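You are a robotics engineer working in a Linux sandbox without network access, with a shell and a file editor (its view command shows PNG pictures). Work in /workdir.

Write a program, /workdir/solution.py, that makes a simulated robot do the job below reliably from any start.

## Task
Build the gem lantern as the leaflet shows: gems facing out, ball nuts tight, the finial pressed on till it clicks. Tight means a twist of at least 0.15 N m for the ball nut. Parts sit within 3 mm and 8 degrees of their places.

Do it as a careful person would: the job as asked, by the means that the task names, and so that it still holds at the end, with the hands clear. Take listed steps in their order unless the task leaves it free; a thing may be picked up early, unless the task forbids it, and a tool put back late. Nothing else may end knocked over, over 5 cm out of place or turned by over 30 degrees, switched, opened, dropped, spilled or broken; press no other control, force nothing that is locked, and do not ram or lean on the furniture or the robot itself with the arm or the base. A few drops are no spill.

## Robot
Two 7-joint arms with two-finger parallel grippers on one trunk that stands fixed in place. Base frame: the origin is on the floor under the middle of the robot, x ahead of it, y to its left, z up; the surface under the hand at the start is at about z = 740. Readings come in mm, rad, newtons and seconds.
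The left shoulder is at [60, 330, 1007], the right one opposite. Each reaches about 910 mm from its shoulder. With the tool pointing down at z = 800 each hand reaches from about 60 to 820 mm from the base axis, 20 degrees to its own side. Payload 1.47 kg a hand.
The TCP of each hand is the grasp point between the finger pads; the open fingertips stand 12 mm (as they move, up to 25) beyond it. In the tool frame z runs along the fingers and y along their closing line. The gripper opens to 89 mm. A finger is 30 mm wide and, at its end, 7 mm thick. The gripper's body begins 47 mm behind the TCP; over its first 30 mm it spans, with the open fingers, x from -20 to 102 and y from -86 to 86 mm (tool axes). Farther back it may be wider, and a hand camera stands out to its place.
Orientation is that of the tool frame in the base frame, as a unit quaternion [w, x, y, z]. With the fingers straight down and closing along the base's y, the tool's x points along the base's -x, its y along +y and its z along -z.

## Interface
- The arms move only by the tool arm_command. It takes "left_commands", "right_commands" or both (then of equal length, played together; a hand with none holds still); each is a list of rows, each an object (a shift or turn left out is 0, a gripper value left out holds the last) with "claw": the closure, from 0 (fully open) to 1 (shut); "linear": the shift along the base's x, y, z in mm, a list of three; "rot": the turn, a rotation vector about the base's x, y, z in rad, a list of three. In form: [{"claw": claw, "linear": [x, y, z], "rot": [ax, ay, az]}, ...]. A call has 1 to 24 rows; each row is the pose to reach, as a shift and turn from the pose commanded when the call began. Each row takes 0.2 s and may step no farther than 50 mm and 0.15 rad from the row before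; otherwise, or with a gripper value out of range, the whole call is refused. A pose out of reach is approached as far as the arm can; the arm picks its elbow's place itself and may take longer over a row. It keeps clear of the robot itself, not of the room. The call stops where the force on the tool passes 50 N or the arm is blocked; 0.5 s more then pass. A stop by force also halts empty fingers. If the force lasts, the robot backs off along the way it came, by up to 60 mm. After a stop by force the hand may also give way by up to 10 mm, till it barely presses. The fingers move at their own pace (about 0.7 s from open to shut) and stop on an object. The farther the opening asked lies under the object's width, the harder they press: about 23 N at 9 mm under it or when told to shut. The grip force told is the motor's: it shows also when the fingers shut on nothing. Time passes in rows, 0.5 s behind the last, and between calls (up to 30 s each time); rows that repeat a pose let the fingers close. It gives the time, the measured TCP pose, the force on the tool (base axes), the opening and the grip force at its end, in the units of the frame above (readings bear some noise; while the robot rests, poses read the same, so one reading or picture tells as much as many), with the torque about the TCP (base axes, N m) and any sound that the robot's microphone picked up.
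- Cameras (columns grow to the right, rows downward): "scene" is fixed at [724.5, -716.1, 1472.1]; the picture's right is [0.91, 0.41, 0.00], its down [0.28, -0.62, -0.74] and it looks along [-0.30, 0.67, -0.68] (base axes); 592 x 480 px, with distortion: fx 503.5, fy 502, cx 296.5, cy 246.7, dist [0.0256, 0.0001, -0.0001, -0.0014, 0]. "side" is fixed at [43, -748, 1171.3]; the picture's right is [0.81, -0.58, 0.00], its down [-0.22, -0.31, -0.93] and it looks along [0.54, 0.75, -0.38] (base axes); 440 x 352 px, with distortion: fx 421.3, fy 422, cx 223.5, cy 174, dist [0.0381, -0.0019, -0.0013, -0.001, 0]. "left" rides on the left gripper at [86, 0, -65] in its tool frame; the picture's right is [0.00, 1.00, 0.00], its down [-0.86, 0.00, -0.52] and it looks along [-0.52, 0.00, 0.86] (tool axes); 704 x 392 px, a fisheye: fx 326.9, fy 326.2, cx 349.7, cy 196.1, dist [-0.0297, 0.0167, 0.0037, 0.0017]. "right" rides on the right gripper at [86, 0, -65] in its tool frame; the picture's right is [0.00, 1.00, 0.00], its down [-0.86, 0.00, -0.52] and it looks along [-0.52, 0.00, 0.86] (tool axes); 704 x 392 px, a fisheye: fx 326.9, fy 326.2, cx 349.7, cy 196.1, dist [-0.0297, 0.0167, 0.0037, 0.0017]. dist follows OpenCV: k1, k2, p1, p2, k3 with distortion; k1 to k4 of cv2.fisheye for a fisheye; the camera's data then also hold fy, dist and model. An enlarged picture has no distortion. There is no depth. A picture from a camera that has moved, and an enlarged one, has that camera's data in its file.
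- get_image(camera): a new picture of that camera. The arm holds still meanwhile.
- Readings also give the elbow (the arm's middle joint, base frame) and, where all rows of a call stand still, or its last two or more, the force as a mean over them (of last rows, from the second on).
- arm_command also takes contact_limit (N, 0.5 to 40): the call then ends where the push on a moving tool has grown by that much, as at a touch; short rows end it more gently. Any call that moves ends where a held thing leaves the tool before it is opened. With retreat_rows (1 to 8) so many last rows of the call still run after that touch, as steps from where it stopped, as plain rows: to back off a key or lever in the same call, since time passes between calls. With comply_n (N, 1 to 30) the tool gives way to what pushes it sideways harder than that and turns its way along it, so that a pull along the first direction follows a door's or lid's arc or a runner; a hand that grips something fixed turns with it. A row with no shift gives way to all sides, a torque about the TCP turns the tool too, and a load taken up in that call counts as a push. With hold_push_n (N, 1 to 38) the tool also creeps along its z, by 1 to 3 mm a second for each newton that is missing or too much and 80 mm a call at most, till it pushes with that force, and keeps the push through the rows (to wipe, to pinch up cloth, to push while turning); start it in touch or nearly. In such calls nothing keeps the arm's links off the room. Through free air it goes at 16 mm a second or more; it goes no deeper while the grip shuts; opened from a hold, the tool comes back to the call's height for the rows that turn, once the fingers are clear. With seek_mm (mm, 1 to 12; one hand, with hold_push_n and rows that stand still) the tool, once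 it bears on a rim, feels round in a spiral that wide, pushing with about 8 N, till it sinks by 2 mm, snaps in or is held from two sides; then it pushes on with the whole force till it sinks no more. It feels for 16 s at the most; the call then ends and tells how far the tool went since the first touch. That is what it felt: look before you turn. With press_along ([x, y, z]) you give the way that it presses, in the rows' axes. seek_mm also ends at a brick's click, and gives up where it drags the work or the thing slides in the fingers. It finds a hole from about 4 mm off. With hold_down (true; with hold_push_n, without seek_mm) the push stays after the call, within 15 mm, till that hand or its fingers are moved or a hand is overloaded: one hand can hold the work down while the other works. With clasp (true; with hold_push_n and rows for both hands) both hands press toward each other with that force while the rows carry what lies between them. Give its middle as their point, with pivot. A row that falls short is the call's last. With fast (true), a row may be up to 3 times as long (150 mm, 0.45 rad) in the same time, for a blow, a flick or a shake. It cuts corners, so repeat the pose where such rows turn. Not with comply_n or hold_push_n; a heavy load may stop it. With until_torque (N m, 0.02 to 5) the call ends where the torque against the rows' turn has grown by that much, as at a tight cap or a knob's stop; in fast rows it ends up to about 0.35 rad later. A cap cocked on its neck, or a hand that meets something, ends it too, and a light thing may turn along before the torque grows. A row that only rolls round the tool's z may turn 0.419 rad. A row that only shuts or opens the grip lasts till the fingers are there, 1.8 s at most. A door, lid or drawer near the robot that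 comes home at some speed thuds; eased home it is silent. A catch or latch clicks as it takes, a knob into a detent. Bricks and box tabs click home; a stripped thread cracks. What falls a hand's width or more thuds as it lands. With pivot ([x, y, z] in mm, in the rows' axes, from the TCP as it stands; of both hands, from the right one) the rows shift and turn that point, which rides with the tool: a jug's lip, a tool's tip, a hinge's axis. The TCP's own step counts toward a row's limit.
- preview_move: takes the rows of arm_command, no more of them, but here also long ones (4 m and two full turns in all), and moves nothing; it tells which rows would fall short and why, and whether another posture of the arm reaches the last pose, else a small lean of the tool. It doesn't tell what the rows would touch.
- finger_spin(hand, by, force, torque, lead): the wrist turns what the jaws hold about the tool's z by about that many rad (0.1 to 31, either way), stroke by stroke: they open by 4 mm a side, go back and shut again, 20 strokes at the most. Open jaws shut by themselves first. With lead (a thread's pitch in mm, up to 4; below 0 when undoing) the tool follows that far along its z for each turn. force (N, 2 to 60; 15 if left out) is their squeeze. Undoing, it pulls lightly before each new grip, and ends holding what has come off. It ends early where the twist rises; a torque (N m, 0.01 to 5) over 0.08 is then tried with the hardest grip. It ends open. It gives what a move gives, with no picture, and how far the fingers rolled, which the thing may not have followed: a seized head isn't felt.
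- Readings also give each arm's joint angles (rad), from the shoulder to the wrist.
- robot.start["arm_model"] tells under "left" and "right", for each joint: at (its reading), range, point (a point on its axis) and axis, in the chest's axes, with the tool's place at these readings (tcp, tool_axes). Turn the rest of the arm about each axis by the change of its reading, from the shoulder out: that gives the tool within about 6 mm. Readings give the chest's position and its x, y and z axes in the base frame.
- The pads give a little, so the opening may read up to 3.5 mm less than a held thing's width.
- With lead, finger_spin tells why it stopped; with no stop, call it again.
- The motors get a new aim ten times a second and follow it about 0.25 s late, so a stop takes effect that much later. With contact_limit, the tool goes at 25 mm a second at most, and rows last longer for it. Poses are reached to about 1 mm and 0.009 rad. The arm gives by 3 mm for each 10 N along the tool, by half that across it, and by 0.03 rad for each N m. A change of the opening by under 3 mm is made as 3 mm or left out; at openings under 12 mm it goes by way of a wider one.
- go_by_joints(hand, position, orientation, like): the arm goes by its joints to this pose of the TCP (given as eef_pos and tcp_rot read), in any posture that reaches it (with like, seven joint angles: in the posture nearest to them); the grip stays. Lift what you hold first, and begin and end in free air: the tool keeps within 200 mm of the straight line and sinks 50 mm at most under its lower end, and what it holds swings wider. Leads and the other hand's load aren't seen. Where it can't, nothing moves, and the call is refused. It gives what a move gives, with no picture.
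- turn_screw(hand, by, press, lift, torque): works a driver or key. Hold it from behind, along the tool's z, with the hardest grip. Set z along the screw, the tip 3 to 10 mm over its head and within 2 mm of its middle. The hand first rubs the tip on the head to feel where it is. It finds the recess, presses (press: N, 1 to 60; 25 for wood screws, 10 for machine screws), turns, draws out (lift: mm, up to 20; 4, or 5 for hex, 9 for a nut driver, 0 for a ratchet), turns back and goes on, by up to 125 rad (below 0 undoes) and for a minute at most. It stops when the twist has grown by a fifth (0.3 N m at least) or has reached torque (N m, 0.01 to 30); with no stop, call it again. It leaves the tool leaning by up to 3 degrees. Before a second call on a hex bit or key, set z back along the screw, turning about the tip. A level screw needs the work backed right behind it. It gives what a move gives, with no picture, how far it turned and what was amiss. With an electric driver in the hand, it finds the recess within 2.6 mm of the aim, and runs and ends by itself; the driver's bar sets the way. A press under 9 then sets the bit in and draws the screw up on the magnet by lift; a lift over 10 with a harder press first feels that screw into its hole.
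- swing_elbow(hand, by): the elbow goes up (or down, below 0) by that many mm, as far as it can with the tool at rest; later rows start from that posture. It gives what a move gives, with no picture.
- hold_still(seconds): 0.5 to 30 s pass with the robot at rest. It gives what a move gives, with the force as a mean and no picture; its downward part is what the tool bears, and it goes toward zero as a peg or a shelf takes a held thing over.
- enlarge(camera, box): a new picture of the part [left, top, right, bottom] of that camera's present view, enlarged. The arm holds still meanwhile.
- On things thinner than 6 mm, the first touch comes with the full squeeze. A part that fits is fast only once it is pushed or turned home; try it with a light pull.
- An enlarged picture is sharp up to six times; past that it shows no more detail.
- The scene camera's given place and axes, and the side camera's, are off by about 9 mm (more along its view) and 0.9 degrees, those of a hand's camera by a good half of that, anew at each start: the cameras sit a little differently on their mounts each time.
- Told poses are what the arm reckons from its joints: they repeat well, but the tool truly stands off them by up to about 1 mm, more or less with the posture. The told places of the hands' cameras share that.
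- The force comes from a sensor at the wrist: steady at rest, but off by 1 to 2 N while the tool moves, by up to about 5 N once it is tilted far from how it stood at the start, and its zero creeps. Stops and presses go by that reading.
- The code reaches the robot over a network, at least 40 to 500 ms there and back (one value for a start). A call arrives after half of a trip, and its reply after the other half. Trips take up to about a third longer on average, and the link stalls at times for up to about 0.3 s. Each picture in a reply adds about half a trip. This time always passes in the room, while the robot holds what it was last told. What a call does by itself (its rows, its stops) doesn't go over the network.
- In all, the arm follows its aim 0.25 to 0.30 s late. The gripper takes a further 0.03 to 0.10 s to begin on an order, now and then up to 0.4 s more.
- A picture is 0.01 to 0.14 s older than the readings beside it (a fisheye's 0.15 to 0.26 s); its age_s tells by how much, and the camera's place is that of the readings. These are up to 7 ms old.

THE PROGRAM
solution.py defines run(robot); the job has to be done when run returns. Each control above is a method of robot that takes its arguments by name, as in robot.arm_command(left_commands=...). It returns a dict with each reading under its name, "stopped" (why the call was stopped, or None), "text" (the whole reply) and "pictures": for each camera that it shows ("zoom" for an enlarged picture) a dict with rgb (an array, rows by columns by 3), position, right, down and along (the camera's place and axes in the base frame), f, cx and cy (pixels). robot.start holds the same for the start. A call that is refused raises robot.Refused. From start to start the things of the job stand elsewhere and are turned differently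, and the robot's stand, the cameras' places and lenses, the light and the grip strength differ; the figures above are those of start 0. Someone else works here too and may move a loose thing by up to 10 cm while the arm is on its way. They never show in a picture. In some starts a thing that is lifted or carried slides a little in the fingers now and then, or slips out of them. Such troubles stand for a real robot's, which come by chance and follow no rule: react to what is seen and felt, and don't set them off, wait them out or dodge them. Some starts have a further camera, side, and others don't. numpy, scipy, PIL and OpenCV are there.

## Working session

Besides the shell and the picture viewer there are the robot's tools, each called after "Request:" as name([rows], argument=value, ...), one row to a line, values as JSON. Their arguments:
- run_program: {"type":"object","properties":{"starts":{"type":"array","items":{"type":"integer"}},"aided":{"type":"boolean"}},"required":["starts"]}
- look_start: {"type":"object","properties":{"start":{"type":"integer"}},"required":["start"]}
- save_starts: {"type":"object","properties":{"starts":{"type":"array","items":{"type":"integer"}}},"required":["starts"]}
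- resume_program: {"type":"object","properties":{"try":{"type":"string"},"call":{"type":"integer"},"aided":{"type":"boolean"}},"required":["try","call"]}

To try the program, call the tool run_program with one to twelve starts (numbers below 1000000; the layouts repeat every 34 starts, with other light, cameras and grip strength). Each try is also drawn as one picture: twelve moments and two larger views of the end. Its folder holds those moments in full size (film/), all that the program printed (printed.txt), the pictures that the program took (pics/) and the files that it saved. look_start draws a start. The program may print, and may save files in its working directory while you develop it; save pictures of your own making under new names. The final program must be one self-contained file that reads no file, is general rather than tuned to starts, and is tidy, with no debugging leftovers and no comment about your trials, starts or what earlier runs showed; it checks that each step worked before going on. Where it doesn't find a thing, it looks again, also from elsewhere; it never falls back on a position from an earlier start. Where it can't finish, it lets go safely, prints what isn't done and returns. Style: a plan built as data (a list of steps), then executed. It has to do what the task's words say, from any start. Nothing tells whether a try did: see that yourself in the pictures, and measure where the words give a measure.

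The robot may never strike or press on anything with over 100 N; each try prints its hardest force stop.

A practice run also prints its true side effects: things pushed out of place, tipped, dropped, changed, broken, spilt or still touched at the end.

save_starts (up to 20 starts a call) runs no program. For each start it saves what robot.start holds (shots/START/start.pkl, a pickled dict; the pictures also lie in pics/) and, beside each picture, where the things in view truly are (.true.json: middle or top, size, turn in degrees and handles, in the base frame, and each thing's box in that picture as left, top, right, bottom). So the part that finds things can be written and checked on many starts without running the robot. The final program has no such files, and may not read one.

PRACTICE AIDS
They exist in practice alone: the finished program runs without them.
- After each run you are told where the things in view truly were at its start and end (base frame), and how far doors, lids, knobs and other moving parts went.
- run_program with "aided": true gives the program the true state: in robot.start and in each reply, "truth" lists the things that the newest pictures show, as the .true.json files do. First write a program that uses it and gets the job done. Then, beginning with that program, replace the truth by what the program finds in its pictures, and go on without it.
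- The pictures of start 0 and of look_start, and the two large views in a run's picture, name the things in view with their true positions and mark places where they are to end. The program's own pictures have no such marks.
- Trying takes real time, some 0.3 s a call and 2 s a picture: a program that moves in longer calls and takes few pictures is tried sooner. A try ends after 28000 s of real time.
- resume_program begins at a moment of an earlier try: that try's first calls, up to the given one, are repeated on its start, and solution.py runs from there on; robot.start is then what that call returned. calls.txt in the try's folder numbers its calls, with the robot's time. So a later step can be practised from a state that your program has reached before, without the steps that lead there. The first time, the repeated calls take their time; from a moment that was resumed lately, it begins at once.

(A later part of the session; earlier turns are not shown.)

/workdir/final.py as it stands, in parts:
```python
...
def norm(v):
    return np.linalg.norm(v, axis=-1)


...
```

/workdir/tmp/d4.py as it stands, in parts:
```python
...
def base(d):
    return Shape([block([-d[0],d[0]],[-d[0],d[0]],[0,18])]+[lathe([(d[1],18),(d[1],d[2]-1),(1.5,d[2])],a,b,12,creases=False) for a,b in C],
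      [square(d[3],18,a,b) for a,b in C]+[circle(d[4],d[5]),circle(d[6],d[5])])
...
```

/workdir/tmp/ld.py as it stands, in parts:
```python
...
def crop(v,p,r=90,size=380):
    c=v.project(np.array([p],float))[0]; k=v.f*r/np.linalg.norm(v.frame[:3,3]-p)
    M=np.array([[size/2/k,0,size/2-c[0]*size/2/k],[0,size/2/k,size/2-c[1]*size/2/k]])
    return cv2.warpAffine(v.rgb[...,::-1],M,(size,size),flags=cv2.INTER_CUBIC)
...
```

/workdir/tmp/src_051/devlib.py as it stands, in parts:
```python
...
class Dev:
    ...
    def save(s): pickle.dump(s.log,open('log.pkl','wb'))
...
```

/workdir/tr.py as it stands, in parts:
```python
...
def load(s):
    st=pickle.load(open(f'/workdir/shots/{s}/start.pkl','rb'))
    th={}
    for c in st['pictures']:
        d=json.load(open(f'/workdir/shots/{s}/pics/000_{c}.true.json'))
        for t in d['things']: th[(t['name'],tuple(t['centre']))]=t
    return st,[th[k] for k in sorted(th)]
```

Request:
run_program(starts=[578,581,584,587,590,593,596,599,602,605,608,611])

```text
start 578: the program ran to its end; ended at 2151 s after 963 calls; force stops 0; side effects: none; picture: runs/051_start578/film.png
truly, at the start (base frame, mm): lantern base middle [682.0, 92.0, 804.0], turned -114.0 degrees; grooved post middle [472.0, 397.0, 802.0], turned -72.0 degrees; gem pane middle [446.0, 285.0, 793.0], turned -88.0 degrees; grooved post middle [521.0, 414.0, 802.0], turned -72.0 degrees; gem pane middle [494.0, 287.0, 793.0], turned -88.0 degrees; grooved post middle [570.0, 430.0, 802.0], turned -72.0 degrees; gem pane middle [590.0, 290.0, 793.0], turned -88.0 degrees; grooved post middle [619.0, 446.0, 802.0], turned -72.0 degrees; gem pane middle [542.0, 288.0, 793.0], turned -88.0 degrees; votive holder middle [676.0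, -75.0, 756.0], turned 73.0 degrees; votive candle middle [779.0, -281.0, 779.0], turned 120.0 degrees; lantern top middle [484.0, -8.0, 749.0], turned -155.0 degrees; lantern dome middle [435.0, -337.0, 762.0], turned -138.0 degrees; ball nut middle [586.0, -316.0, 752.0], turned -24.0 degrees; ball nut middle [586.0, -374.0, 752.0], turned -92.0 degrees; ball nut middle [844.0, -129.0, 752.0], turned 117.0 degrees
truly, at the end (base frame, mm): lantern base middle [625.0, 112.0, 804.0], turned -113.0 degrees; grooved post middle [601.0, 169.0, 804.0], turned -23.0 degrees; gem pane middle [667.0, 94.0, 805.0], turned 67.0 degrees; grooved post middle [567.0, 89.0, 804.0], turned -26.0 degrees; gem pane middle [607.0, 70.0, 805.0], turned -23.0 degrees; grooved post middle [648.0, 54.0, 804.0], turned -23.0 degrees; gem pane middle [583.0, 130.0, 805.0], turned -113.0 degrees; grooved post middle [683.0, 135.0, 804.0], turned -22.0 degrees; gem pane middle [643.0, 153.0, 805.0], turned 157.0 degrees; votive holder middle [625.0, 112.0, 774.0], turned 140.0 degrees; votive candle middle [625.0, 112.0, 801.0], turned -158.0 degrees; lantern top middle [625.0, 112.0, 863.0], turned -113.0 degrees; lantern dome middle [625.0, 112.0, 887.0], turned -102.0 degrees; ball nut middle [648.0, 54.0, 871.0], turned -35.0 degrees; ball nut middle [567.0, 89.0, 871.0], turned -82.0 degrees; ball nut middle [682.0, 135.0, 871.0], turned 108.0 degrees
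While trying to fit a nut: the nut is no longer where it was.
The lantern is built.

start 581: the program ran to its end; ended at 2176 s after 969 calls; force stops 0; side effects: none; picture: runs/051_start581/film.png
truly, at the start (base frame, mm): lantern base middle [623.0, 104.0, 804.0], turned 175.0 degrees; grooved post middle [437.0, 366.0, 802.0], turned -80.0 degrees; gem pane middle [557.0, 247.0, 793.0], turned -92.0 degrees; grooved post middle [488.0, 375.0, 802.0], turned -80.0 degrees; gem pane middle [605.0, 245.0, 793.0], turned -92.0 degrees; grooved post middle [539.0, 384.0, 802.0], turned -80.0 degrees; gem pane middle [701.0, 242.0, 793.0], turned -92.0 degrees; grooved post middle [590.0, 393.0, 802.0], turned -80.0 degrees; gem pane middle [653.0, 243.0, 793.0], turned -92.0 degrees; votive holder middle [390.0, -127.0, 756.0], turned 144.0 degrees; votive candle middle [501.0, 57.0, 779.0], turned -45.0 degrees; lantern top middle [517.0, -81.0, 749.0], turned 27.0 degrees; lantern dome middle [770.0, -182.0, 762.0], turned 11.0 degrees; ball nut middle [397.0, -309.0, 752.0], turned 28.0 degrees; ball nut middle [642.0, -171.0, 752.0], turned -82.0 degrees; ball nut middle [484.0, -201.0, 752.0], turned 40.0 degrees
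truly, at the end (base frame, mm): lantern base middle [623.0, 103.0, 804.0], turned 174.0 degrees; grooved post middle [575.0, 63.0, 804.0], turned -96.0 degrees; gem pane middle [578.0, 107.0, 805.0], turned -95.0 degrees; grooved post middle [584.0, 151.0, 804.0], turned -96.0 degrees; gem pane middle [619.0, 58.0, 805.0], turned -5.0 degrees; grooved post middle [662.0, 55.0, 804.0], turned -96.0 degrees; gem pane middle [668.0, 98.0, 805.0], turned 85.0 degrees; grooved post middle [671.0, 142.0, 804.0], turned -96.0 degrees; gem pane middle [628.0, 147.0, 805.0], turned 174.0 degrees; votive holder middle [624.0, 103.0, 774.0], turned 168.0 degrees; votive candle middle [624.0, 102.0, 801.0], turned -20.0 degrees; lantern top middle [624.0, 102.0, 863.0], turned 85.0 degrees; lantern dome middle [624.0, 102.0, 887.0], turned 35.0 degrees; ball nut middle [662.0, 55.0, 871.0], turned 87.0 degrees; ball nut middle [575.0, 63.0, 871.0], turned -98.0 degrees; ball nut middle [583.0, 151.0, 871.0], turned 50.0 degrees
While trying to fit a nut: the nut is no longer where it was.
While trying to fit a finial: the finial slipped out of the fingers.
The lantern is built.

start 584: the program ran to its end; ended at 1904 s after 859 calls; force stops 0; side effects: none; picture: runs/051_start584/film.png
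truly, at the start (base frame, mm): lantern base middle [566.0, 73.0, 804.0], turned -5.0 degrees; grooved post middle [543.0, 424.0, 802.0], turned -101.0 degrees; gem pane middle [534.0, 257.0, 793.0], turned -77.0 degrees; grooved post middle [594.0, 414.0, 802.0], turned -101.0 degrees; gem pane middle [581.0, 267.0, 793.0], turned -77.0 degrees; grooved post middle [644.0, 404.0, 802.0], turned -101.0 degrees; gem pane middle [675.0, 289.0, 793.0], turned -77.0 degrees; grooved post middle [695.0, 393.0, 802.0], turned -101.0 degrees; gem pane middle [628.0, 278.0, 793.0], turned -77.0 degrees; votive holder middle [733.0, 148.0, 756.0], turned -111.0 degrees; votive candle middle [721.0, 2.0, 779.0], turned 109.0 degrees; lantern top middle [508.0, -130.0, 749.0], turned -20.0 degrees; lantern dome middle [641.0, -233.0, 762.0], turned 101.0 degrees; ball nut middle [778.0, -371.0, 752.0], turned -12.0 degrees; ball nut middle [754.0, -104.0, 752.0], turned -178.0 degrees; ball nut middle [704.0, -135.0, 752.0], turned 36.0 degrees
truly, at the end (base frame, mm): lantern base middle [565.0, 73.0, 804.0], turned -4.0 degrees; grooved post middle [519.0, 32.0, 804.0], turned -94.0 degrees; gem pane middle [611.0, 70.0, 805.0], turned 86.0 degrees; grooved post middle [524.0, 119.0, 804.0], turned -94.0 degrees; gem pane middle [563.0, 27.0, 805.0], turned -3.0 degrees; grooved post middle [607.0, 26.0, 804.0], turned -94.0 degrees; gem pane middle [521.0, 75.0, 805.0], turned -93.0 degrees; grooved post middle [612.0, 114.0, 804.0], turned -93.0 degrees; gem pane middle [569.0, 117.0, 805.0], turned 176.0 degrees; votive holder middle [566.0, 73.0, 774.0], turned -114.0 degrees; votive candle middle [566.0, 73.0, 801.0], turned 105.0 degrees; lantern top middle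 [566.0, 73.0, 863.0], turned -3.0 degrees; lantern dome middle [566.0, 74.0, 887.0], turned 102.0 degrees; ball nut middle [606.0, 26.0, 871.0], turned -44.0 degrees; ball nut middle [612.0, 114.0, 871.0], turned 148.0 degrees; ball nut middle [524.0, 120.0, 871.0], turned 16.0 degrees
While trying to fit a dome: the dome is no longer where it was.
The lantern is built.

start 587: the program ran to its end; ended at 2175 s after 828 calls; force stops 0; side effects: none; picture: runs/051_start587/film.png
truly, at the start (base frame, mm): lantern base middle [484.0, 97.0, 804.0], turned 151.0 degrees; grooved post middle [542.0, 456.0, 802.0], turned -111.0 degrees; gem pane middle [538.0, 283.0, 793.0], turned -91.0 degrees; grooved post middle [590.0, 437.0, 802.0], turned -111.0 degrees; gem pane middle [586.0, 282.0, 793.0], turned -91.0 degrees; grooved post middle [638.0, 418.0, 802.0], turned -111.0 degrees; gem pane middle [682.0, 279.0, 793.0], turned -91.0 degrees; grooved post middle [686.0, 399.0, 802.0], turned -111.0 degrees; gem pane middle [634.0, 280.0, 793.0], turned -91.0 degrees; votive holder middle [633.0, 49.0, 756.0], turned -129.0 degrees; votive candle middle [641.0, -38.0, 779.0], turned 43.0 degrees; lantern top middle [492.0, -156.0, 749.0], turned -102.0 degrees; lantern dome middle [473.0, -279.0, 762.0], turned 21.0 degrees; ball nut middle [390.0, -135.0, 752.0], turned 149.0 degrees; ball nut middle [754.0, -45.0, 752.0], turned 22.0 degrees; ball nut middle [753.0, 29.0, 752.0], turned -49.0 degrees
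truly, at the end (base frame, mm): lantern base middle [485.0, 97.0, 804.0], turned 151.0 degrees; grooved post middle [425.0, 81.0, 804.0], turned -117.0 degrees; gem pane middle [446.0, 120.0, 805.0], turned -120.0 degrees; grooved post middle [468.0, 157.0, 804.0], turned -28.0 degrees; gem pane middle [463.0, 58.0, 805.0], turned -29.0 degrees; grooved post middle [502.0, 38.0, 804.0], turned -29.0 degrees; gem pane middle [525.0, 76.0, 805.0], turned 61.0 degrees; grooved post middle [545.0, 115.0, 804.0], turned -119.0 degrees; gem pane middle [507.0, 137.0, 805.0], turned 151.0 degrees; votive holder middle [485.0, 97.0, 774.0], turned -113.0 degrees; votive candle middle [485.0, 98.0, 801.0], turned 44.0 degrees; lantern top middle [486.0, 98.0, 863.0], turned -29.0 degrees; lantern dome middle [485.0, 98.0, 887.0], turned 37.0 degrees; ball nut middle [468.0, 157.0, 871.0], turned 154.0 degrees; ball nut middle [502.0, 38.0, 871.0], turned -51.0 degrees; ball nut middle [544.0, 115.0, 871.0], turned -23.0 degrees
The lantern is built.

start 590: the program ran to its end; ended at 1936 s after 863 calls; force stops 0; side effects: none; picture: runs/051_start590/film.png
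truly, at the start (base frame, mm): lantern base middle [464.0, 149.0, 804.0], turned 32.0 degrees; grooved post middle [415.0, 493.0, 802.0], turned -118.0 degrees; gem pane middle [517.0, 298.0, 793.0], turned -89.0 degrees; grooved post middle [461.0, 468.0, 802.0], turned -118.0 degrees; gem pane middle [565.0, 299.0, 793.0], turned -89.0 degrees; grooved post middle [506.0, 444.0, 802.0], turned -118.0 degrees; gem pane middle [661.0, 300.0, 793.0], turned -89.0 degrees; grooved post middle [552.0, 420.0, 802.0], turned -118.0 degrees; gem pane middle [613.0, 299.0, 793.0], turned -89.0 degrees; votive holder middle [594.0, 62.0, 756.0], turned 70.0 degrees; votive candle middle [596.0, -10.0, 779.0], turned 140.0 degrees; lantern top middle [452.0, -101.0, 749.0], turned -78.0 degrees; lantern dome middle [728.0, -148.0, 762.0], turned 153.0 degrees; ball nut middle [552.0, -155.0, 752.0], turned 66.0 degrees; ball nut middle [662.0, 95.0, 752.0], turned 107.0 degrees; ball nut middle [460.0, -290.0, 752.0], turned 46.0 degrees
truly, at the end (base frame, mm): lantern base middle [463.0, 149.0, 804.0], turned 35.0 degrees; grooved post middle [525.0, 138.0, 804.0], turned -145.0 degrees; gem pane middle [438.0, 187.0, 805.0], turned -145.0 degrees; grooved post middle [452.0, 88.0, 804.0], turned -146.0 degrees; gem pane middle [425.0, 123.0, 805.0], turned -56.0 degrees; grooved post middle [474.0, 211.0, 804.0], turned -145.0 degrees; gem pane middle [489.0, 112.0, 805.0], turned 35.0 degrees; grooved post middle [402.0, 161.0, 804.0], turned -146.0 degrees; gem pane middle [501.0, 175.0, 805.0], turned 125.0 degrees; votive holder middle [463.0, 150.0, 774.0], turned 149.0 degrees; votive candle middle [463.0, 150.0, 801.0], turned 159.0 degrees; lantern top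 middle [463.0, 148.0, 863.0], turned -55.0 degrees; lantern dome middle [464.0, 149.0, 887.0], turned 157.0 degrees; ball nut middle [402.0, 160.0, 871.0], turned 41.0 degrees; ball nut middle [474.0, 210.0, 871.0], turned 67.0 degrees; ball nut middle [452.0, 88.0, 871.0], turned 51.0 degrees
While trying to fit a nut: the nut is no longer where it was.
The lantern is built.

start 593: the program ran to its end; ended at 2216 s after 987 calls; force stops 0; side effects: none; picture: runs/051_start593/film.png
truly, at the start (base frame, mm): lantern base middle [693.0, 141.0, 804.0], turned 170.0 degrees; grooved post middle [475.0, 473.0, 802.0], turned -86.0 degrees; gem pane middle [550.0, 330.0, 793.0], turned -83.0 degrees; grooved post middle [527.0, 477.0, 802.0], turned -86.0 degrees; gem pane middle [597.0, 336.0, 793.0], turned -83.0 degrees; grooved post middle [578.0, 480.0, 802.0], turned -86.0 degrees; gem pane middle [693.0, 347.0, 793.0], turned -83.0 degrees; grooved post middle [630.0, 484.0, 802.0], turned -86.0 degrees; gem pane middle [645.0, 341.0, 793.0], turned -83.0 degrees; votive holder middle [520.0, 166.0, 756.0], turned -22.0 degrees; votive candle middle [592.0, -241.0, 779.0], turned 73.0 degrees; lantern top middle [511.0, -43.0, 749.0], turned -129.0 degrees; lantern dome middle [417.0, -207.0, 762.0], turned -40.0 degrees; ball nut middle [831.0, -89.0, 752.0], turned -136.0 degrees; ball nut middle [729.0, -200.0, 752.0], turned 62.0 degrees; ball nut middle [629.0, 13.0, 752.0], turned 44.0 degrees
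truly, at the end (base frame, mm): lantern base middle [634.0, 164.0, 804.0], turned 170.0 degrees; grooved post middle [685.0, 199.0, 804.0], turned -98.0 degrees; gem pane middle [590.0, 171.0, 805.0], turned -99.0 degrees; grooved post middle [671.0, 113.0, 804.0], turned -11.0 degrees; gem pane middle [627.0, 118.0, 805.0], turned -9.0 degrees; grooved post middle [598.0, 214.0, 804.0], turned -10.0 degrees; gem pane middle [680.0, 156.0, 805.0], turned 80.0 degrees; grooved post middle [584.0, 127.0, 804.0], turned -102.0 degrees; gem pane middle [642.0, 207.0, 805.0], turned 171.0 degrees; votive holder middle [635.0, 163.0, 774.0], turned 59.0 degrees; votive candle middle [636.0, 163.0, 801.0], turned 153.0 degrees; lantern top middle [634.0, 163.0, 863.0], turned -100.0 degrees; lantern dome middle [634.0, 164.0, 887.0], turned 10.0 degrees; ball nut middle [685.0, 200.0, 871.0], turned -146.0 degrees; ball nut middle [671.0, 113.0, 871.0], turned 43.0 degrees; ball nut middle [598.0, 214.0, 871.0], turned 35.0 degrees
The lantern is built.

start 596: the program ran to its end; ended at 1885 s after 854 calls; force stops 0; side effects: none; picture: runs/051_start596/film.png
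truly, at the start (base frame, mm): lantern base middle [478.0, 119.0, 804.0], turned 67.0 degrees; grooved post middle [566.0, 475.0, 802.0], turned -93.0 degrees; gem pane middle [532.0, 326.0, 793.0], turned -102.0 degrees; grooved post middle [618.0, 472.0, 802.0], turned -93.0 degrees; gem pane middle [579.0, 316.0, 793.0], turned -102.0 degrees; grooved post middle [670.0, 469.0, 802.0], turned -93.0 degrees; gem pane middle [673.0, 297.0, 793.0], turned -102.0 degrees; grooved post middle [722.0, 466.0, 802.0], turned -93.0 degrees; gem pane middle [626.0, 307.0, 793.0], turned -102.0 degrees; votive holder middle [644.0, 84.0, 756.0], turned 153.0 degrees; votive candle middle [385.0, -174.0, 779.0], turned -85.0 degrees; lantern top middle [425.0, -64.0, 749.0], turned 83.0 degrees; lantern dome middle [459.0, -224.0, 762.0], turned 126.0 degrees; ball nut middle [690.0, -251.0, 752.0], turned 85.0 degrees; ball nut middle [633.0, 9.0, 752.0], turned 57.0 degrees; ball nut middle [735.0, 111.0, 752.0], turned -173.0 degrees
truly, at the end (base frame, mm): lantern base middle [478.0, 118.0, 804.0], turned 67.0 degrees; grooved post middle [455.0, 176.0, 804.0], turned -21.0 degrees; gem pane middle [437.0, 136.0, 805.0], turned -113.0 degrees; grooved post middle [420.0, 95.0, 804.0], turned -21.0 degrees; gem pane middle [496.0, 160.0, 805.0], turned 156.0 degrees; grooved post middle [501.0, 61.0, 804.0], turned -22.0 degrees; gem pane middle [520.0, 101.0, 805.0], turned 66.0 degrees; grooved post middle [536.0, 142.0, 804.0], turned -112.0 degrees; gem pane middle [460.0, 76.0, 805.0], turned -24.0 degrees; votive holder middle [479.0, 119.0, 774.0], turned -170.0 degrees; votive candle middle [479.0, 119.0, 801.0], turned -18.0 degrees; lantern top middle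 [479.0, 118.0, 863.0], turned 157.0 degrees; lantern dome middle [479.0, 119.0, 887.0], turned 150.0 degrees; ball nut middle [420.0, 95.0, 871.0], turned 82.0 degrees; ball nut middle [455.0, 176.0, 871.0], turned 61.0 degrees; ball nut middle [536.0, 142.0, 871.0], turned -150.0 degrees
While trying to fit a nut: the nut is no longer where it was.
The lantern is built.

start 599: the program ran to its end; ended at 2217 s after 895 calls; force stops 0; side effects: none; picture: runs/051_start599/film.png
truly, at the start (base frame, mm): lantern base middle [558.0, 149.0, 804.0], turned 93.0 degrees; grooved post middle [554.0, 477.0, 802.0], turned -83.0 degrees; gem pane middle [543.0, 291.0, 793.0], turned -70.0 degrees; grooved post middle [605.0, 483.0, 802.0], turned -83.0 degrees; gem pane middle [588.0, 308.0, 793.0], turned -70.0 degrees; grooved post middle [657.0, 490.0, 802.0], turned -83.0 degrees; gem pane middle [678.0, 340.0, 793.0], turned -70.0 degrees; grooved post middle [708.0, 496.0, 802.0], turned -83.0 degrees; gem pane middle [633.0, 324.0, 793.0], turned -70.0 degrees; votive holder middle [738.0, -38.0, 756.0], turned -64.0 degrees; votive candle middle [730.0, 141.0, 779.0], turned 123.0 degrees; lantern top middle [518.0, -55.0, 749.0], turned -90.0 degrees; lantern dome middle [816.0, -83.0, 762.0], turned 12.0 degrees; ball nut middle [728.0, -277.0, 752.0], turned 9.0 degrees; ball nut middle [486.0, -147.0, 752.0], turned 69.0 degrees; ball nut middle [459.0, 130.0, 752.0], turned 179.0 degrees
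truly, at the end (base frame, mm): lantern base middle [559.0, 148.0, 804.0], turned 94.0 degrees; grooved post middle [600.0, 195.0, 804.0], turned 6.0 degrees; gem pane middle [562.0, 102.0, 805.0], turned 4.0 degrees; grooved post middle [512.0, 189.0, 804.0], turned -89.0 degrees; gem pane middle [514.0, 145.0, 805.0], turned -86.0 degrees; grooved post middle [518.0, 101.0, 804.0], turned -87.0 degrees; gem pane middle [556.0, 193.0, 805.0], turned -176.0 degrees; grooved post middle [606.0, 106.0, 804.0], turned -87.0 degrees; gem pane middle [605.0, 151.0, 805.0], turned 93.0 degrees; votive holder middle [560.0, 148.0, 774.0], turned -17.0 degrees; votive candle middle [560.0, 147.0, 801.0], turned 128.0 degrees; lantern top middle [560.0, 147.0, 863.0], turned 4.0 degrees; lantern dome middle [561.0, 148.0, 887.0], turned 2.0 degrees; ball nut middle [518.0, 101.0, 871.0], turned -1.0 degrees; ball nut middle [600.0, 195.0, 871.0], turned 90.0 degrees; ball nut middle [606.0, 107.0, 871.0], turned -12.0 degrees
While trying to fit a pane: the pane did not go in.
The lantern is built.

start 602: the program ran to its end; ended at 1960 s after 821 calls; force stops 0; side effects: none; picture: runs/051_start602/film.png
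truly, at the start (base frame, mm): lantern base middle [639.0, 18.0, 804.0], turned 13.0 degrees; grooved post middle [562.0, 334.0, 802.0], turned -104.0 degrees; gem pane middle [486.0, 181.0, 793.0], turned -88.0 degrees; grooved post middle [612.0, 321.0, 802.0], turned -104.0 degrees; gem pane middle [534.0, 183.0, 793.0], turned -88.0 degrees; grooved post middle [662.0, 308.0, 802.0], turned -104.0 degrees; gem pane middle [630.0, 186.0, 793.0], turned -88.0 degrees; grooved post middle [712.0, 295.0, 802.0], turned -104.0 degrees; gem pane middle [582.0, 184.0, 793.0], turned -88.0 degrees; votive holder middle [698.0, -160.0, 756.0], turned -149.0 degrees; votive candle middle [460.0, -28.0, 779.0], turned -150.0 degrees; lantern top middle [505.0, -251.0, 749.0], turned 76.0 degrees; lantern dome middle [574.0, -404.0, 762.0], turned -18.0 degrees; ball nut middle [617.0, -300.0, 752.0], turned -143.0 degrees; ball nut middle [486.0, -406.0, 752.0], turned -171.0 degrees; ball nut middle [545.0, -135.0, 752.0], turned -34.0 degrees
truly, at the end (base frame, mm): lantern base middle [592.0, 45.0, 804.0], turned 12.0 degrees; grooved post middle [540.0, 79.0, 804.0], turned -79.0 degrees; gem pane middle [602.0, 0.0, 805.0], turned 12.0 degrees; grooved post middle [626.0, 97.0, 804.0], turned -77.0 degrees; gem pane middle [548.0, 35.0, 805.0], turned -78.0 degrees; grooved post middle [558.0, -7.0, 804.0], turned -78.0 degrees; gem pane middle [583.0, 89.0, 805.0], turned -168.0 degrees; grooved post middle [644.0, 11.0, 804.0], turned -79.0 degrees; gem pane middle [637.0, 54.0, 805.0], turned 102.0 degrees; votive holder middle [593.0, 44.0, 774.0], turned -137.0 degrees; votive candle middle [593.0, 44.0, 801.0], turned -122.0 degrees; lantern top middle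 [593.0, 45.0, 863.0], turned 102.0 degrees; lantern dome middle [592.0, 45.0, 887.0], turned 9.0 degrees; ball nut middle [558.0, -7.0, 871.0], turned -165.0 degrees; ball nut middle [540.0, 79.0, 871.0], turned 172.0 degrees; ball nut middle [626.0, 97.0, 871.0], turned -32.0 degrees
The lantern is built.

start 605: the program ran to its end; ended at 1997 s after 874 calls; force stops 0; side effects: none; picture: runs/051_start605/film.png
truly, at the start (base frame, mm): lantern base middle [575.0, 42.0, 804.0], turned -92.0 degrees; grooved post middle [410.0, 388.0, 802.0], turned -126.0 degrees; gem pane middle [607.0, 268.0, 793.0], turned -96.0 degrees; grooved post middle [452.0, 358.0, 802.0], turned -126.0 degrees; gem pane middle [654.0, 264.0, 793.0], turned -96.0 degrees; grooved post middle [494.0, 327.0, 802.0], turned -126.0 degrees; gem pane middle [750.0, 254.0, 793.0], turned -96.0 degrees; grooved post middle [536.0, 297.0, 802.0], turned -126.0 degrees; gem pane middle [702.0, 259.0, 793.0], turned -96.0 degrees; votive holder middle [437.0, 147.0, 756.0], turned -129.0 degrees; votive candle middle [433.0, -267.0, 779.0], turned -176.0 degrees; lantern top middle [471.0, -143.0, 749.0], turned -80.0 degrees; lantern dome middle [669.0, -135.0, 762.0], turned 175.0 degrees; ball nut middle [576.0, -122.0, 752.0], turned -85.0 degrees; ball nut middle [482.0, -245.0, 752.0], turned 68.0 degrees; ball nut middle [611.0, -181.0, 752.0], turned -88.0 degrees
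truly, at the end (base frame, mm): lantern base middle [575.0, 42.0, 804.0], turned -93.0 degrees; grooved post middle [621.0, 84.0, 804.0], turned 177.0 degrees; gem pane middle [530.0, 44.0, 805.0], turned -93.0 degrees; grooved post middle [617.0, -4.0, 804.0], turned -95.0 degrees; gem pane middle [574.0, -4.0, 805.0], turned -2.0 degrees; grooved post middle [529.0, 0.0, 804.0], turned -92.0 degrees; gem pane middle [621.0, 40.0, 805.0], turned 87.0 degrees; grooved post middle [533.0, 88.0, 804.0], turned -92.0 degrees; gem pane middle [578.0, 87.0, 805.0], turned 177.0 degrees; votive holder middle [575.0, 42.0, 774.0], turned -132.0 degrees; votive candle middle [576.0, 42.0, 801.0], turned -149.0 degrees; lantern top middle [576.0, 42.0, 863.0], turned -3.0 degrees; lantern dome middle [576.0, 43.0, 887.0], turned 173.0 degrees; ball nut middle [529.0, 0.0, 871.0], turned -116.0 degrees; ball nut middle [533.0, 88.0, 871.0], turned 51.0 degrees; ball nut middle [617.0, -4.0, 871.0], turned -135.0 degrees
The lantern is built.

start 608: the program ran to its end; ended at 2262 s after 962 calls; force stops 0; side effects: none; picture: runs/051_start608/film.png
truly, at the start (base frame, mm): lantern base middle [705.0, 149.0, 804.0], turned 49.0 degrees; grooved post middle [579.0, 493.0, 802.0], turned -92.0 degrees; gem pane middle [608.0, 332.0, 793.0], turned -90.0 degrees; grooved post middle [631.0, 491.0, 802.0], turned -92.0 degrees; gem pane middle [656.0, 332.0, 793.0], turned -90.0 degrees; grooved post middle [683.0, 489.0, 802.0], turned -92.0 degrees; gem pane middle [752.0, 331.0, 793.0], turned -90.0 degrees; grooved post middle [735.0, 487.0, 802.0], turned -92.0 degrees; gem pane middle [704.0, 332.0, 793.0], turned -90.0 degrees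; votive holder middle [589.0, -215.0, 756.0], turned 28.0 degrees; votive candle middle [680.0, 20.0, 779.0], turned -120.0 degrees; lantern top middle [525.0, -61.0, 749.0], turned -177.0 degrees; lantern dome middle [655.0, -57.0, 762.0], turned 80.0 degrees; ball nut middle [823.0, -61.0, 752.0], turned -3.0 degrees; ball nut middle [843.0, -13.0, 752.0], turned -25.0 degrees; ball nut middle [762.0, -228.0, 752.0], turned 157.0 degrees
truly, at the end (base frame, mm): lantern base middle [643.0, 162.0, 804.0], turned 49.0 degrees; grooved post middle [638.0, 225.0, 804.0], turned -40.0 degrees; gem pane middle [608.0, 191.0, 805.0], turned -131.0 degrees; grooved post middle [580.0, 158.0, 804.0], turned -41.0 degrees; gem pane middle [612.0, 128.0, 805.0], turned -41.0 degrees; grooved post middle [647.0, 100.0, 804.0], turned -42.0 degrees; gem pane middle [677.0, 132.0, 805.0], turned 49.0 degrees; grooved post middle [705.0, 166.0, 804.0], turned -40.0 degrees; gem pane middle [673.0, 196.0, 805.0], turned 138.0 degrees; votive holder middle [643.0, 162.0, 774.0], turned 73.0 degrees; votive candle middle [643.0, 162.0, 801.0], turned -119.0 degrees; lantern top middle [643.0, 162.0, 863.0], turned -131.0 degrees; lantern dome middle [643.0, 162.0, 887.0], turned 145.0 degrees; ball nut middle [647.0, 100.0, 871.0], turned -41.0 degrees; ball nut middle [705.0, 167.0, 871.0], turned -37.0 degrees; ball nut middle [581.0, 158.0, 871.0], turned 165.0 degrees
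While trying to fit a finial: the finial slipped out of the fingers.
The lantern is built.

start 611: the program ran to its end; ended at 1940 s after 796 calls; force stops 0; side effects: none; picture: runs/051_start611/film.png
truly, at the start (base frame, mm): lantern base middle [530.0, 37.0, 804.0], turned -154.0 degrees; grooved post middle [507.0, 338.0, 802.0], turned -69.0 degrees; gem pane middle [530.0, 240.0, 793.0], turned -96.0 degrees; grooved post middle [556.0, 357.0, 802.0], turned -69.0 degrees; gem pane middle [578.0, 235.0, 793.0], turned -96.0 degrees; grooved post middle [604.0, 376.0, 802.0], turned -69.0 degrees; gem pane middle [674.0, 225.0, 793.0], turned -96.0 degrees; grooved post middle [652.0, 395.0, 802.0], turned -69.0 degrees; gem pane middle [626.0, 230.0, 793.0], turned -96.0 degrees; votive holder middle [494.0, -382.0, 756.0], turned 144.0 degrees; votive candle middle [641.0, -276.0, 779.0], turned 170.0 degrees; lantern top middle [727.0, 25.0, 749.0], turned 53.0 degrees; lantern dome middle [538.0, -219.0, 762.0], turned 128.0 degrees; ball nut middle [679.0, -161.0, 752.0], turned 62.0 degrees; ball nut middle [735.0, -143.0, 752.0], turned -63.0 degrees; ball nut middle [805.0, -322.0, 752.0], turned -155.0 degrees
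truly, at the end (base frame, mm): lantern base middle [529.0, 37.0, 804.0], turned -153.0 degrees; grooved post middle [548.0, 96.0, 804.0], turned -62.0 degrees; gem pane middle [509.0, 77.0, 805.0], turned -153.0 degrees; grooved post middle [470.0, 56.0, 804.0], turned -63.0 degrees; gem pane middle [489.0, 16.0, 805.0], turned -63.0 degrees; grooved post middle [510.0, -23.0, 804.0], turned -63.0 degrees; gem pane middle [550.0, -4.0, 805.0], turned 27.0 degrees; grooved post middle [589.0, 18.0, 804.0], turned -153.0 degrees; gem pane middle [570.0, 58.0, 805.0], turned 117.0 degrees; votive holder middle [529.0, 38.0, 774.0], turned 140.0 degrees; votive candle middle [529.0, 38.0, 801.0], turned 153.0 degrees; lantern top middle [529.0, 36.0, 863.0], turned 117.0 degrees; lantern dome middle [530.0, 37.0, 887.0], turned 140.0 degrees; ball nut middle [548.0, 96.0, 871.0], turned 34.0 degrees; ball nut middle [510.0, -22.0, 871.0], turned -93.0 degrees; ball nut middle [588.0, 18.0, 871.0], turned 145.0 degrees
The lantern is built.
```

```bash
cd /workdir; cmp final.py solution.py && echo "solution.py is the final build"; ls runs | tail -13; ls runs/051_start581 runs/051_start581/film | head -40
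```

```text
solution.py is the final build
050_start547
051_start578
051_start581
051_start584
051_start587
051_start590
051_start593
051_start596
051_start599
051_start602
051_start605
051_start608
051_start611
runs/051_start581:
calls.txt
film
film.png
pics
printed.txt
solution.py

runs/051_start581/film:
00_0s.png
01_50s.png
02_125s.png
03_178s.png
04_286s.png
05_440s.png
06_675s.png
07_895s.png
08_1145s.png
09_1346s.png
10_1750s.png
11_2176s.png
```

```bash
cd /workdir; cat > tmp/chk051.py <<'E'
import numpy as np
# base(x,y,yaw), posts, panes(x,y,yaw), holder, candle, top, dome, nuts : copied from the reply of run 051
R={
578:((625,112,-113),[(601,169),(567,89),(648,54),(683,135)],[(667,94,67),(607,70,-23),(583,130,-113),(643,153,157)],(625,112),(625,112),(625,112),(625,112),[(648,54),(567,89),(682,135)]),
581:((623,103,174),[(575,63),(584,151),(662,55),(671,142)],[(578,107,-95),(619,58,-5),(668,98,85),(628,147,174)],(624,103),(624,102),(624,102),(624,102),[(662,55),(575,63),(583,151)]),
584:((565,73,-4),[(519,32),(524,119),(607,26),(612,114)],[(611,70,86),(563,27,-3),(521,75,-93),(569,117,176)],(566,73),(566,73),(566,73),(566,74),[(606,26),(612,114),(524,120)]),
587:((485,97,151),[(425,81),(468,157),(502,38),(545,115)],[(446,120,-120),(463,58,-29),(525,76,61),(507,137,151)],(485,97),(485,98),(486,98),(485,98),[(468,157),(502,38),(544,115)]),
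590:((463,149,35),[(525,138),(452,88),(474,211),(402,161)],[(438,187,-145),(425,123,-56),(489,112,35),(501,175,125)],(463,150),(463,150),(463,148),(464,149),[(402,160),(474,210),(452,88)]),
593:((634,164,170),[(685,199),(671,113),(598,214),(584,127)],[(590,171,-99),(627,118,-9),(680,156,80),(642,207,171)],(635,163),(636,163),(634,163),(634,164),[(685,200),(671,113),(598,214)]),
596:((478,118,67),[(455,176),(420,95),(501,61),(536,142)],[(437,136,-113),(496,160,156),(520,101,66),(460,76,-24)],(479,119),(479,119),(479,118),(479,119),[(420,95),(455,176),(536,142)]),
599:((559,148,94),[(600,195),(512,189),(518,101),(606,106)],[(562,102,4),(514,145,-86),(556,193,-176),(605,151,93)],(560,148),(560,147),(560,147),(561,148),[(518,101),(600,195),(606,107)]),
602:((592,45,12),[(540,79),(626,97),(558,-7),(644,11)],[(602,0,12),(548,35,-78),(583,89,-168),(637,54,102)],(593,44),(593,44),(593,45),(592,45),[(558,-7),(540,79),(626,97)]),
605:((575,42,-93),[(621,84),(617,-4),(529,0),(533,88)],[(530,44,-93),(574,-4,-2),(621,40,87),(578,87,177)],(575,42),(576,42),(576,42),(576,43),[(529,0),(533,88),(617,-4)]),
608:((643,162,49),[(638,225),(580,158),(647,100),(705,166)],[(608,191,-131),(612,128,-41),(677,132,49),(673,196,138)],(643,162),(643,162),(643,162),(643,162),[(647,100),(705,167),(581,158)]),
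611:((529,37,-153),[(548,96),(470,56),(510,-23),(589,18)],[(509,77,-153),(489,16,-63),(550,-4,27),(570,58,117)],(529,38),(529,38),(529,36),(530,37),[(548,96),(510,-22),(588,18)]),
}
w=lambda a,p=360:(a+p/2)%p-p/2
for s,(b,posts,panes,h,c,t,d,nuts) in R.items():
    o=np.array(b[:2]);a=np.radians(b[2]);M=np.array([[np.cos(a),np.sin(a)],[-np.sin(a),np.cos(a)]])
    loc=lambda p:M@(np.array(p[:2])-o)
    rod=max(np.linalg.norm(abs(loc(p))-44) for p in posts+nuts)
    mid=max(np.linalg.norm(loc(p)) for p in (h,c,t,d))
    pe=max(np.hypot(max(abs(loc(p)))-45,min(abs(loc(p)))) for p in panes)
    out=[round(w(p[2]-90-np.degrees(np.arctan2(p[1]-o[1],p[0]-o[0])))) for p in panes]
    opp=round(abs(w(panes[0][2]-panes[2][2])))
    print(s,'posts/nuts %.1f  middle parts %.1f  panes %.1f mm;'%(rod,mid,pe),'gem dir - outward',out,'pane0/2 apart',opp)
E
python3 tmp/chk051.py
```

```text
578 posts/nuts 1.0  middle parts 0.0  panes 0.7 mm; gem dir - outward [0, 0, 0, 1] pane0/2 apart 180
581 posts/nuts 0.9  middle parts 1.4  panes 0.8 mm; gem dir - outward [0, 0, 1, 0] pane0/2 apart 180
584 posts/nuts 1.2  middle parts 1.4  panes 1.6 mm; gem dir - outward [0, -1, 0, 1] pane0/2 apart 179
587 posts/nuts 1.2  middle parts 1.4  panes 1.2 mm; gem dir - outward [1, 0, -1, 0] pane0/2 apart 179
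590 posts/nuts 1.2  middle parts 1.0  panes 1.4 mm; gem dir - outward [2, 0, 0, 1] pane0/2 apart 180
593 posts/nuts 1.6  middle parts 2.2  panes 1.9 mm; gem dir - outward [0, 0, 0, 2] pane0/2 apart 179
596 posts/nuts 0.8  middle parts 1.4  panes 0.8 mm; gem dir - outward [1, -1, -2, -1] pane0/2 apart 179
599 posts/nuts 1.2  middle parts 2.0  panes 1.1 mm; gem dir - outward [0, 0, 0, -1] pane0/2 apart 180
602 posts/nuts 0.2  middle parts 1.4  panes 1.2 mm; gem dir - outward [-1, -1, 0, 1] pane0/2 apart 180
605 posts/nuts 0.4  middle parts 1.4  panes 1.7 mm; gem dir - outward [0, -1, -1, 1] pane0/2 apart 180
608 posts/nuts 1.1  middle parts 0.0  panes 1.5 mm; gem dir - outward [-1, 1, 0, -1] pane0/2 apart 180
611 posts/nuts 0.9  middle parts 1.0  panes 1.1 mm; gem dir - outward [0, -1, 0, 0] pane0/2 apart 180
```

View /workdir/runs/051_start581/film.png

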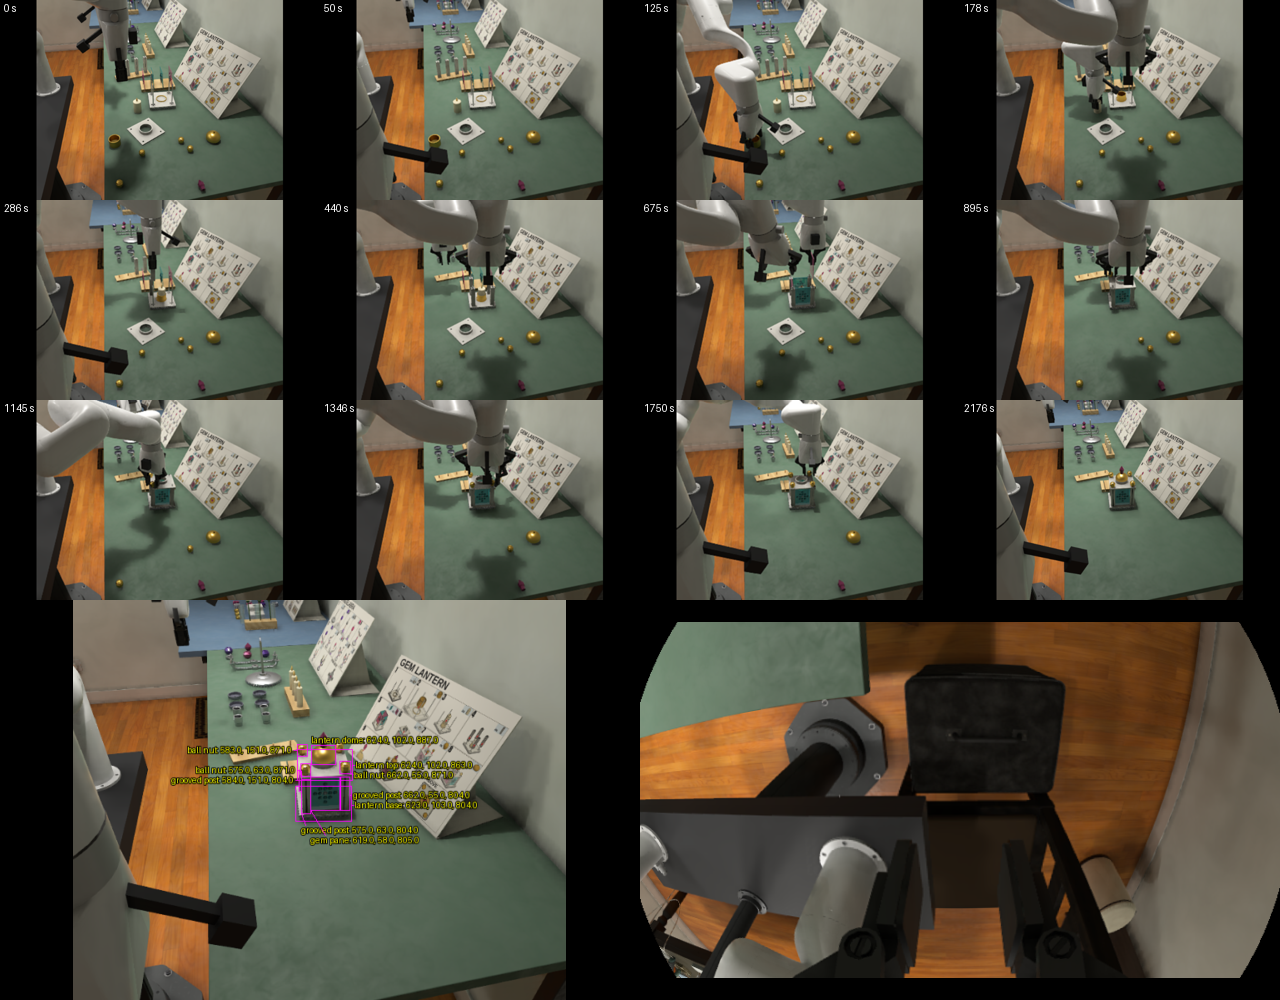

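```bash
cd /workdir; cat > tmp/end051.py <<'E'
import glob,json,numpy as np,cv2,os
from PIL import Image,ImageDraw
B={578:(625,112),581:(623,103),584:(565,73),587:(485,97),590:(463,149),593:(634,164),596:(478,118),599:(559,148),602:(592,45),605:(575,42),608:(643,162),611:(529,37)}
W=Image.new('RGB',(4*330,3*400))
for i,(s,b) in enumerate(B.items()):
    d=f'runs/051_start{s}'
    im=Image.open(sorted(glob.glob(d+'/film/*.png'))[-1]).convert('RGB')
    js=sorted(glob.glob(d+'/pics/*scene*.json'))
    c=json.load(open(js[0]))
    p=np.array([*b,850])-c['position']
    k=im.width/592
    u=(c['cx']+c['f']*p@c['right']/(p@c['along']))*k; v=(c['cy']+c['f']*p@c['down']/(p@c['along']))*k
    t=im.crop((int(u-55*k),int(v-68*k),int(u+55*k),int(v+65*k))).resize((330,400),Image.LANCZOS)
    ImageDraw.Draw(t).text((4,4),str(s),fill='yellow'); W.paste(t,(i%4*330,i//4*400))
W.save('tmp/end051.png'); print(im.size)
E
python3 tmp/end051.py; ls runs/051_start581/pics | tail -6; tail -25 runs/051_start581/calls.txt
```

```text
(640, 400)
994_zoom.json
994_zoom.png
998_zoom.json
998_zoom.png
999_zoom.json
999_zoom.png
945 2132.9 s arm_command
946 2138.5 s arm_command
947 2140.0 s arm_command
948 2141.1 s swing_elbow
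949 2146.3 s go_by_joints
950 2150.6 s arm_command
951 2151.7 s hold_still
952 2151.9 s enlarge
953 2153.6 s arm_command
954 2156.0 s arm_command
955 2157.2 s hold_still
956 2157.3 s enlarge
957 2159.3 s arm_command
958 2160.5 s arm_command
959 2161.6 s arm_command
960 2162.7 s arm_command
961 2163.8 s arm_command
962 2164.9 s arm_command
963 2166.0 s arm_command
964 2167.5 s arm_command
965 2168.5 s arm_command
966 2169.4 s arm_command
967 2170.6 s hold_still
968 2170.7 s enlarge
969 2175.9 s arm_command
```

View /workdir/tmp/end051.png

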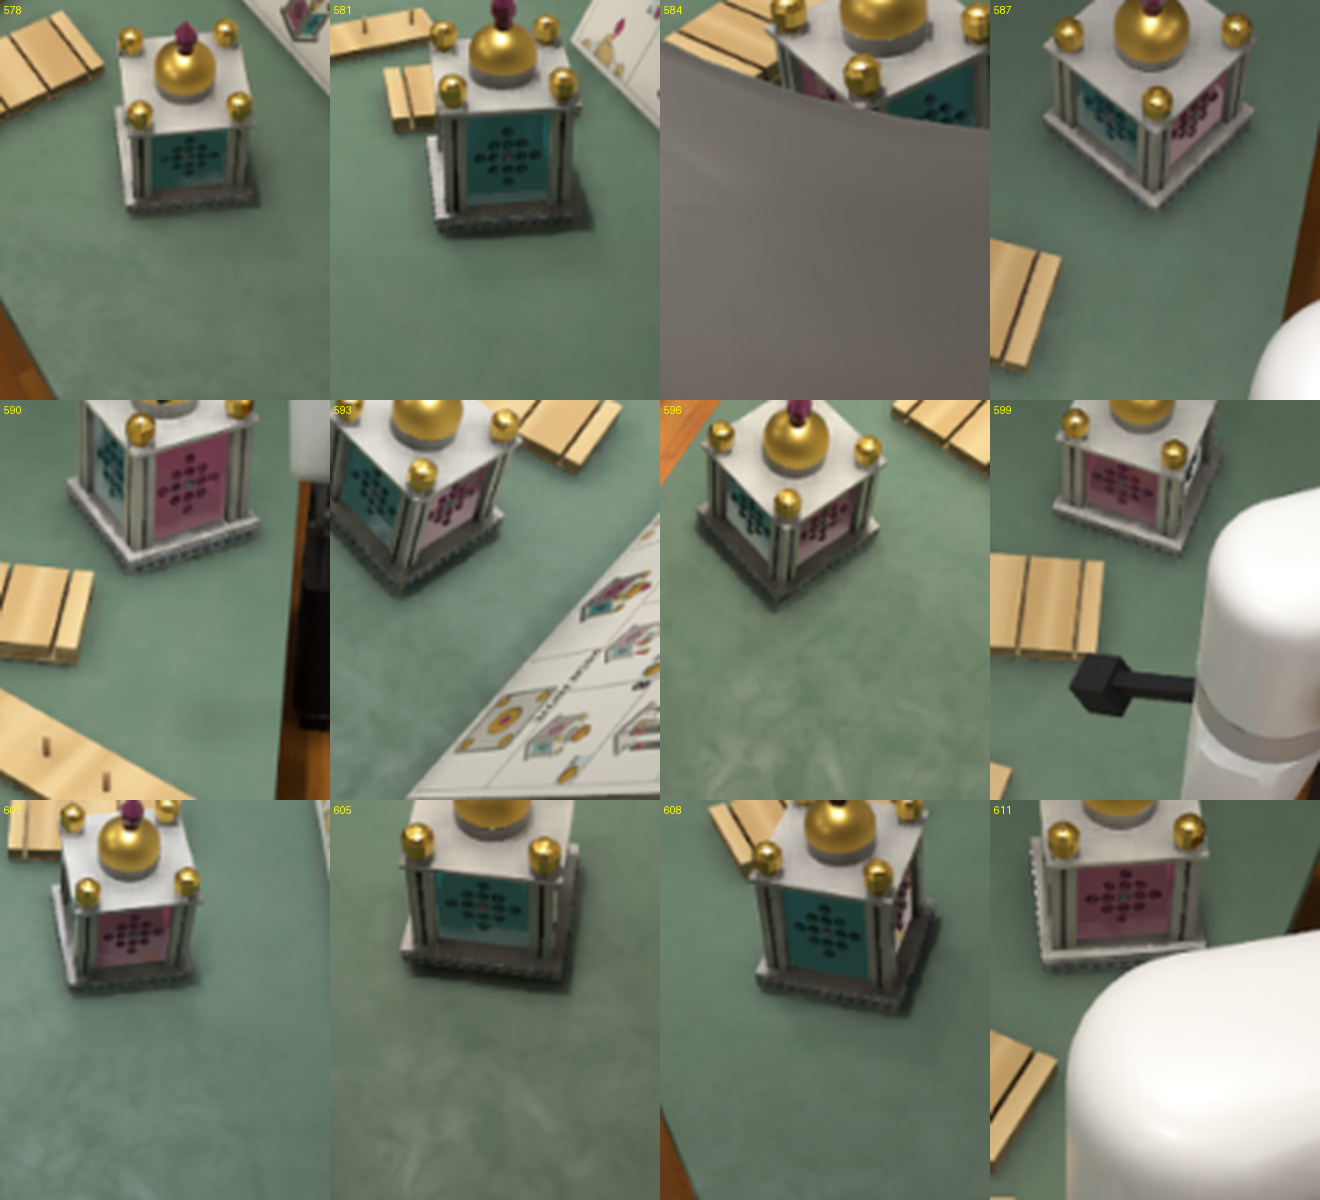

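```bash
cd /workdir; n=$(grep -n "def tighten" solution.py | cut -d: -f1); sed -n "$n,\$p" solution.py | head -135
```

```text
    def tighten(self, seat):
        """Runs a nut down its rod till the twist rises, and sees that it lies on the top."""
        grasp = self.upright_grasp(seat)
        hand, nut, place, tight = grasp.hand, grasp.thing, self.scene.place(seat), False
        for _ in range(6):
            self.reach_for(grasp)
            reply = hand.call("finger_spin", hand=hand.name, by=15, force=15, torque=0.21, lead=0.8)
            nut.frame = shift(z=max(-1.9, (place - nut.frame)[2, 3])) @ nut.frame
            hand.move(grasp.above)
            if tight := "rose to the torque" in reply["text"]:
                break
        self.locate(hand, nut, 4)
        if not tight or nut.frame[2, 3] > place[2, 3] + 3:
            raise Trouble("the nut is not tight on the top")
        nut.frame = place

    def press(self, seat):
        """Takes the finial from above and pushes it down, a little harder each time, till it is heard to click."""
        grasp = self.upright_grasp(seat)
        hand = grasp.hand
        if not self.clicked:
            self.take(grasp)
            rest, start = hand.force, hand.pose
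            for _ in range(14):
                push = hand.force - rest
                if self.clicked or push[2] > 34 or hand.pose[2, 3] < start[2, 3] - 9:
                    break
                hand.command([{"linear": [0.25 * push[0], 0.25 * push[1], -3]}] * 2)
            self.let_go(hand)
        else:
            self.travel(hand, grasp.above)
        self.locate(hand, grasp.thing, 3)
        if not self.clicked:
            raise Trouble("the finial does not click")

    def withdraw(self):
        """Parks the hands; what one still holds goes back to where it was taken."""
        for hand in self.hands:
            if hand.grasp and not hand.slipped:
                self.put_back(hand)
            hand.grasp = None
        for hand in self.hands:
            self.park(hand)

    def recover(self):
        """Gets ready for another try after a trouble."""
        for hand in self.hands:
            if hand.slipped:
                thing, hand.grasp = hand.grasp.thing, None
                if norm(way := hand.pose[:2, 3] - thing.middle[:2]) > 60:
                    self.scene.carry(thing, shift(*way) @ thing.frame, None)
                self.scene.lose(thing)
        if self.attempt % 3 == 2:
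            held = [hand.grasp.thing for hand in self.hands if hand.grasp]
            for thing in self.scene.things:
                if thing.kind in GRIPS and not thing.on and thing not in (self.scene.base, *held):
                    self.scene.lose(thing)
        for hand in sorted(self.hands, key=lambda hand: hand.pose[2, 3], reverse=True):
            if self.attempt > 1 or not hand.grasp:
                self.park(hand)
        if self.scene.missing():
            self.survey()
        if self.attempt % 2 == 0 and self.scene.base.known:
            for hand in self.hands:
                if hand.grasp and hand.grasp.thing.kind not in OTHER_END:
                    self.put_back(hand)


# ---------------------------------------------------------------- the plan

SEATS = [Seat(HOLDER, shift(z=18), 5, 30, (BASE,)),
         Seat(CANDLE, shift(z=22.5), 27.5, 53, (HOLDER,)),
         *(Seat(POST, shift(x, y, 14), 114.3, 139, (BASE,), slack=2.3) for x, y in RODS),
         *(Seat(PANE, turn(z=side) @ shift(0, 44, 18), 96, 133, (POST,), hue, slack=12)
           for side, hue in ((0, "pink"), (90, "teal"), (270, "teal"), (180, "pink"))),
         Seat(TOP, shift(z=114), 14.3, 39, (BASE, POST)),
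         *(Seat(NUT, shift(x, y, 119), 9.3, 34, (BASE, TOP), slack=7.8) for x, y in RODS),
         Seat(DOME, shift(z=127), 6, 36, (TOP, NUT), slack=1.8),
         Seat(FINIAL, shift(z=162), 9, 34, (DOME,), slack=4)]

FASTENINGS = {NUT: ("tighten", Builder.tighten), FINIAL: ("press home", Builder.press)}

PLAN = [("find the things", Builder.find_things, ()),
        ("bring the base within reach", Builder.fetch_base, ()),
        ("make room around the base", Builder.make_room, ()),
        *((f"{verb} a {seat.kind.name}", action, (seat,)) for seat in SEATS
          for verb, action in [("fit", Builder.fit_part), FASTENINGS.get(seat.kind, (None, None))] if action),
        ("take the hands away", Builder.withdraw, ())]
TRIES = len(BEARINGS)


def carry_out(builder, name, action, arguments):
    """Does one step, trying again after a trouble or a search that finds nothing; tells whether it got done."""
    for builder.attempt in range(TRIES):
        try:
            if builder.attempt:
                builder.recover()
            action(builder, *arguments)
            return True
        except (Trouble, ValueError) as trouble:
            print(f"While trying to {name}: {trouble}.")
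    return False


def run(robot):
    builder = Builder(robot)
    for k, step in enumerate(PLAN):
        if not carry_out(builder, *step):
            print("Not done:", "; ".join(name for name, _, _ in PLAN[k:-1] or [step]))
            carry_out(builder, *PLAN[-1])
            return
    print("The lantern is built.")
```

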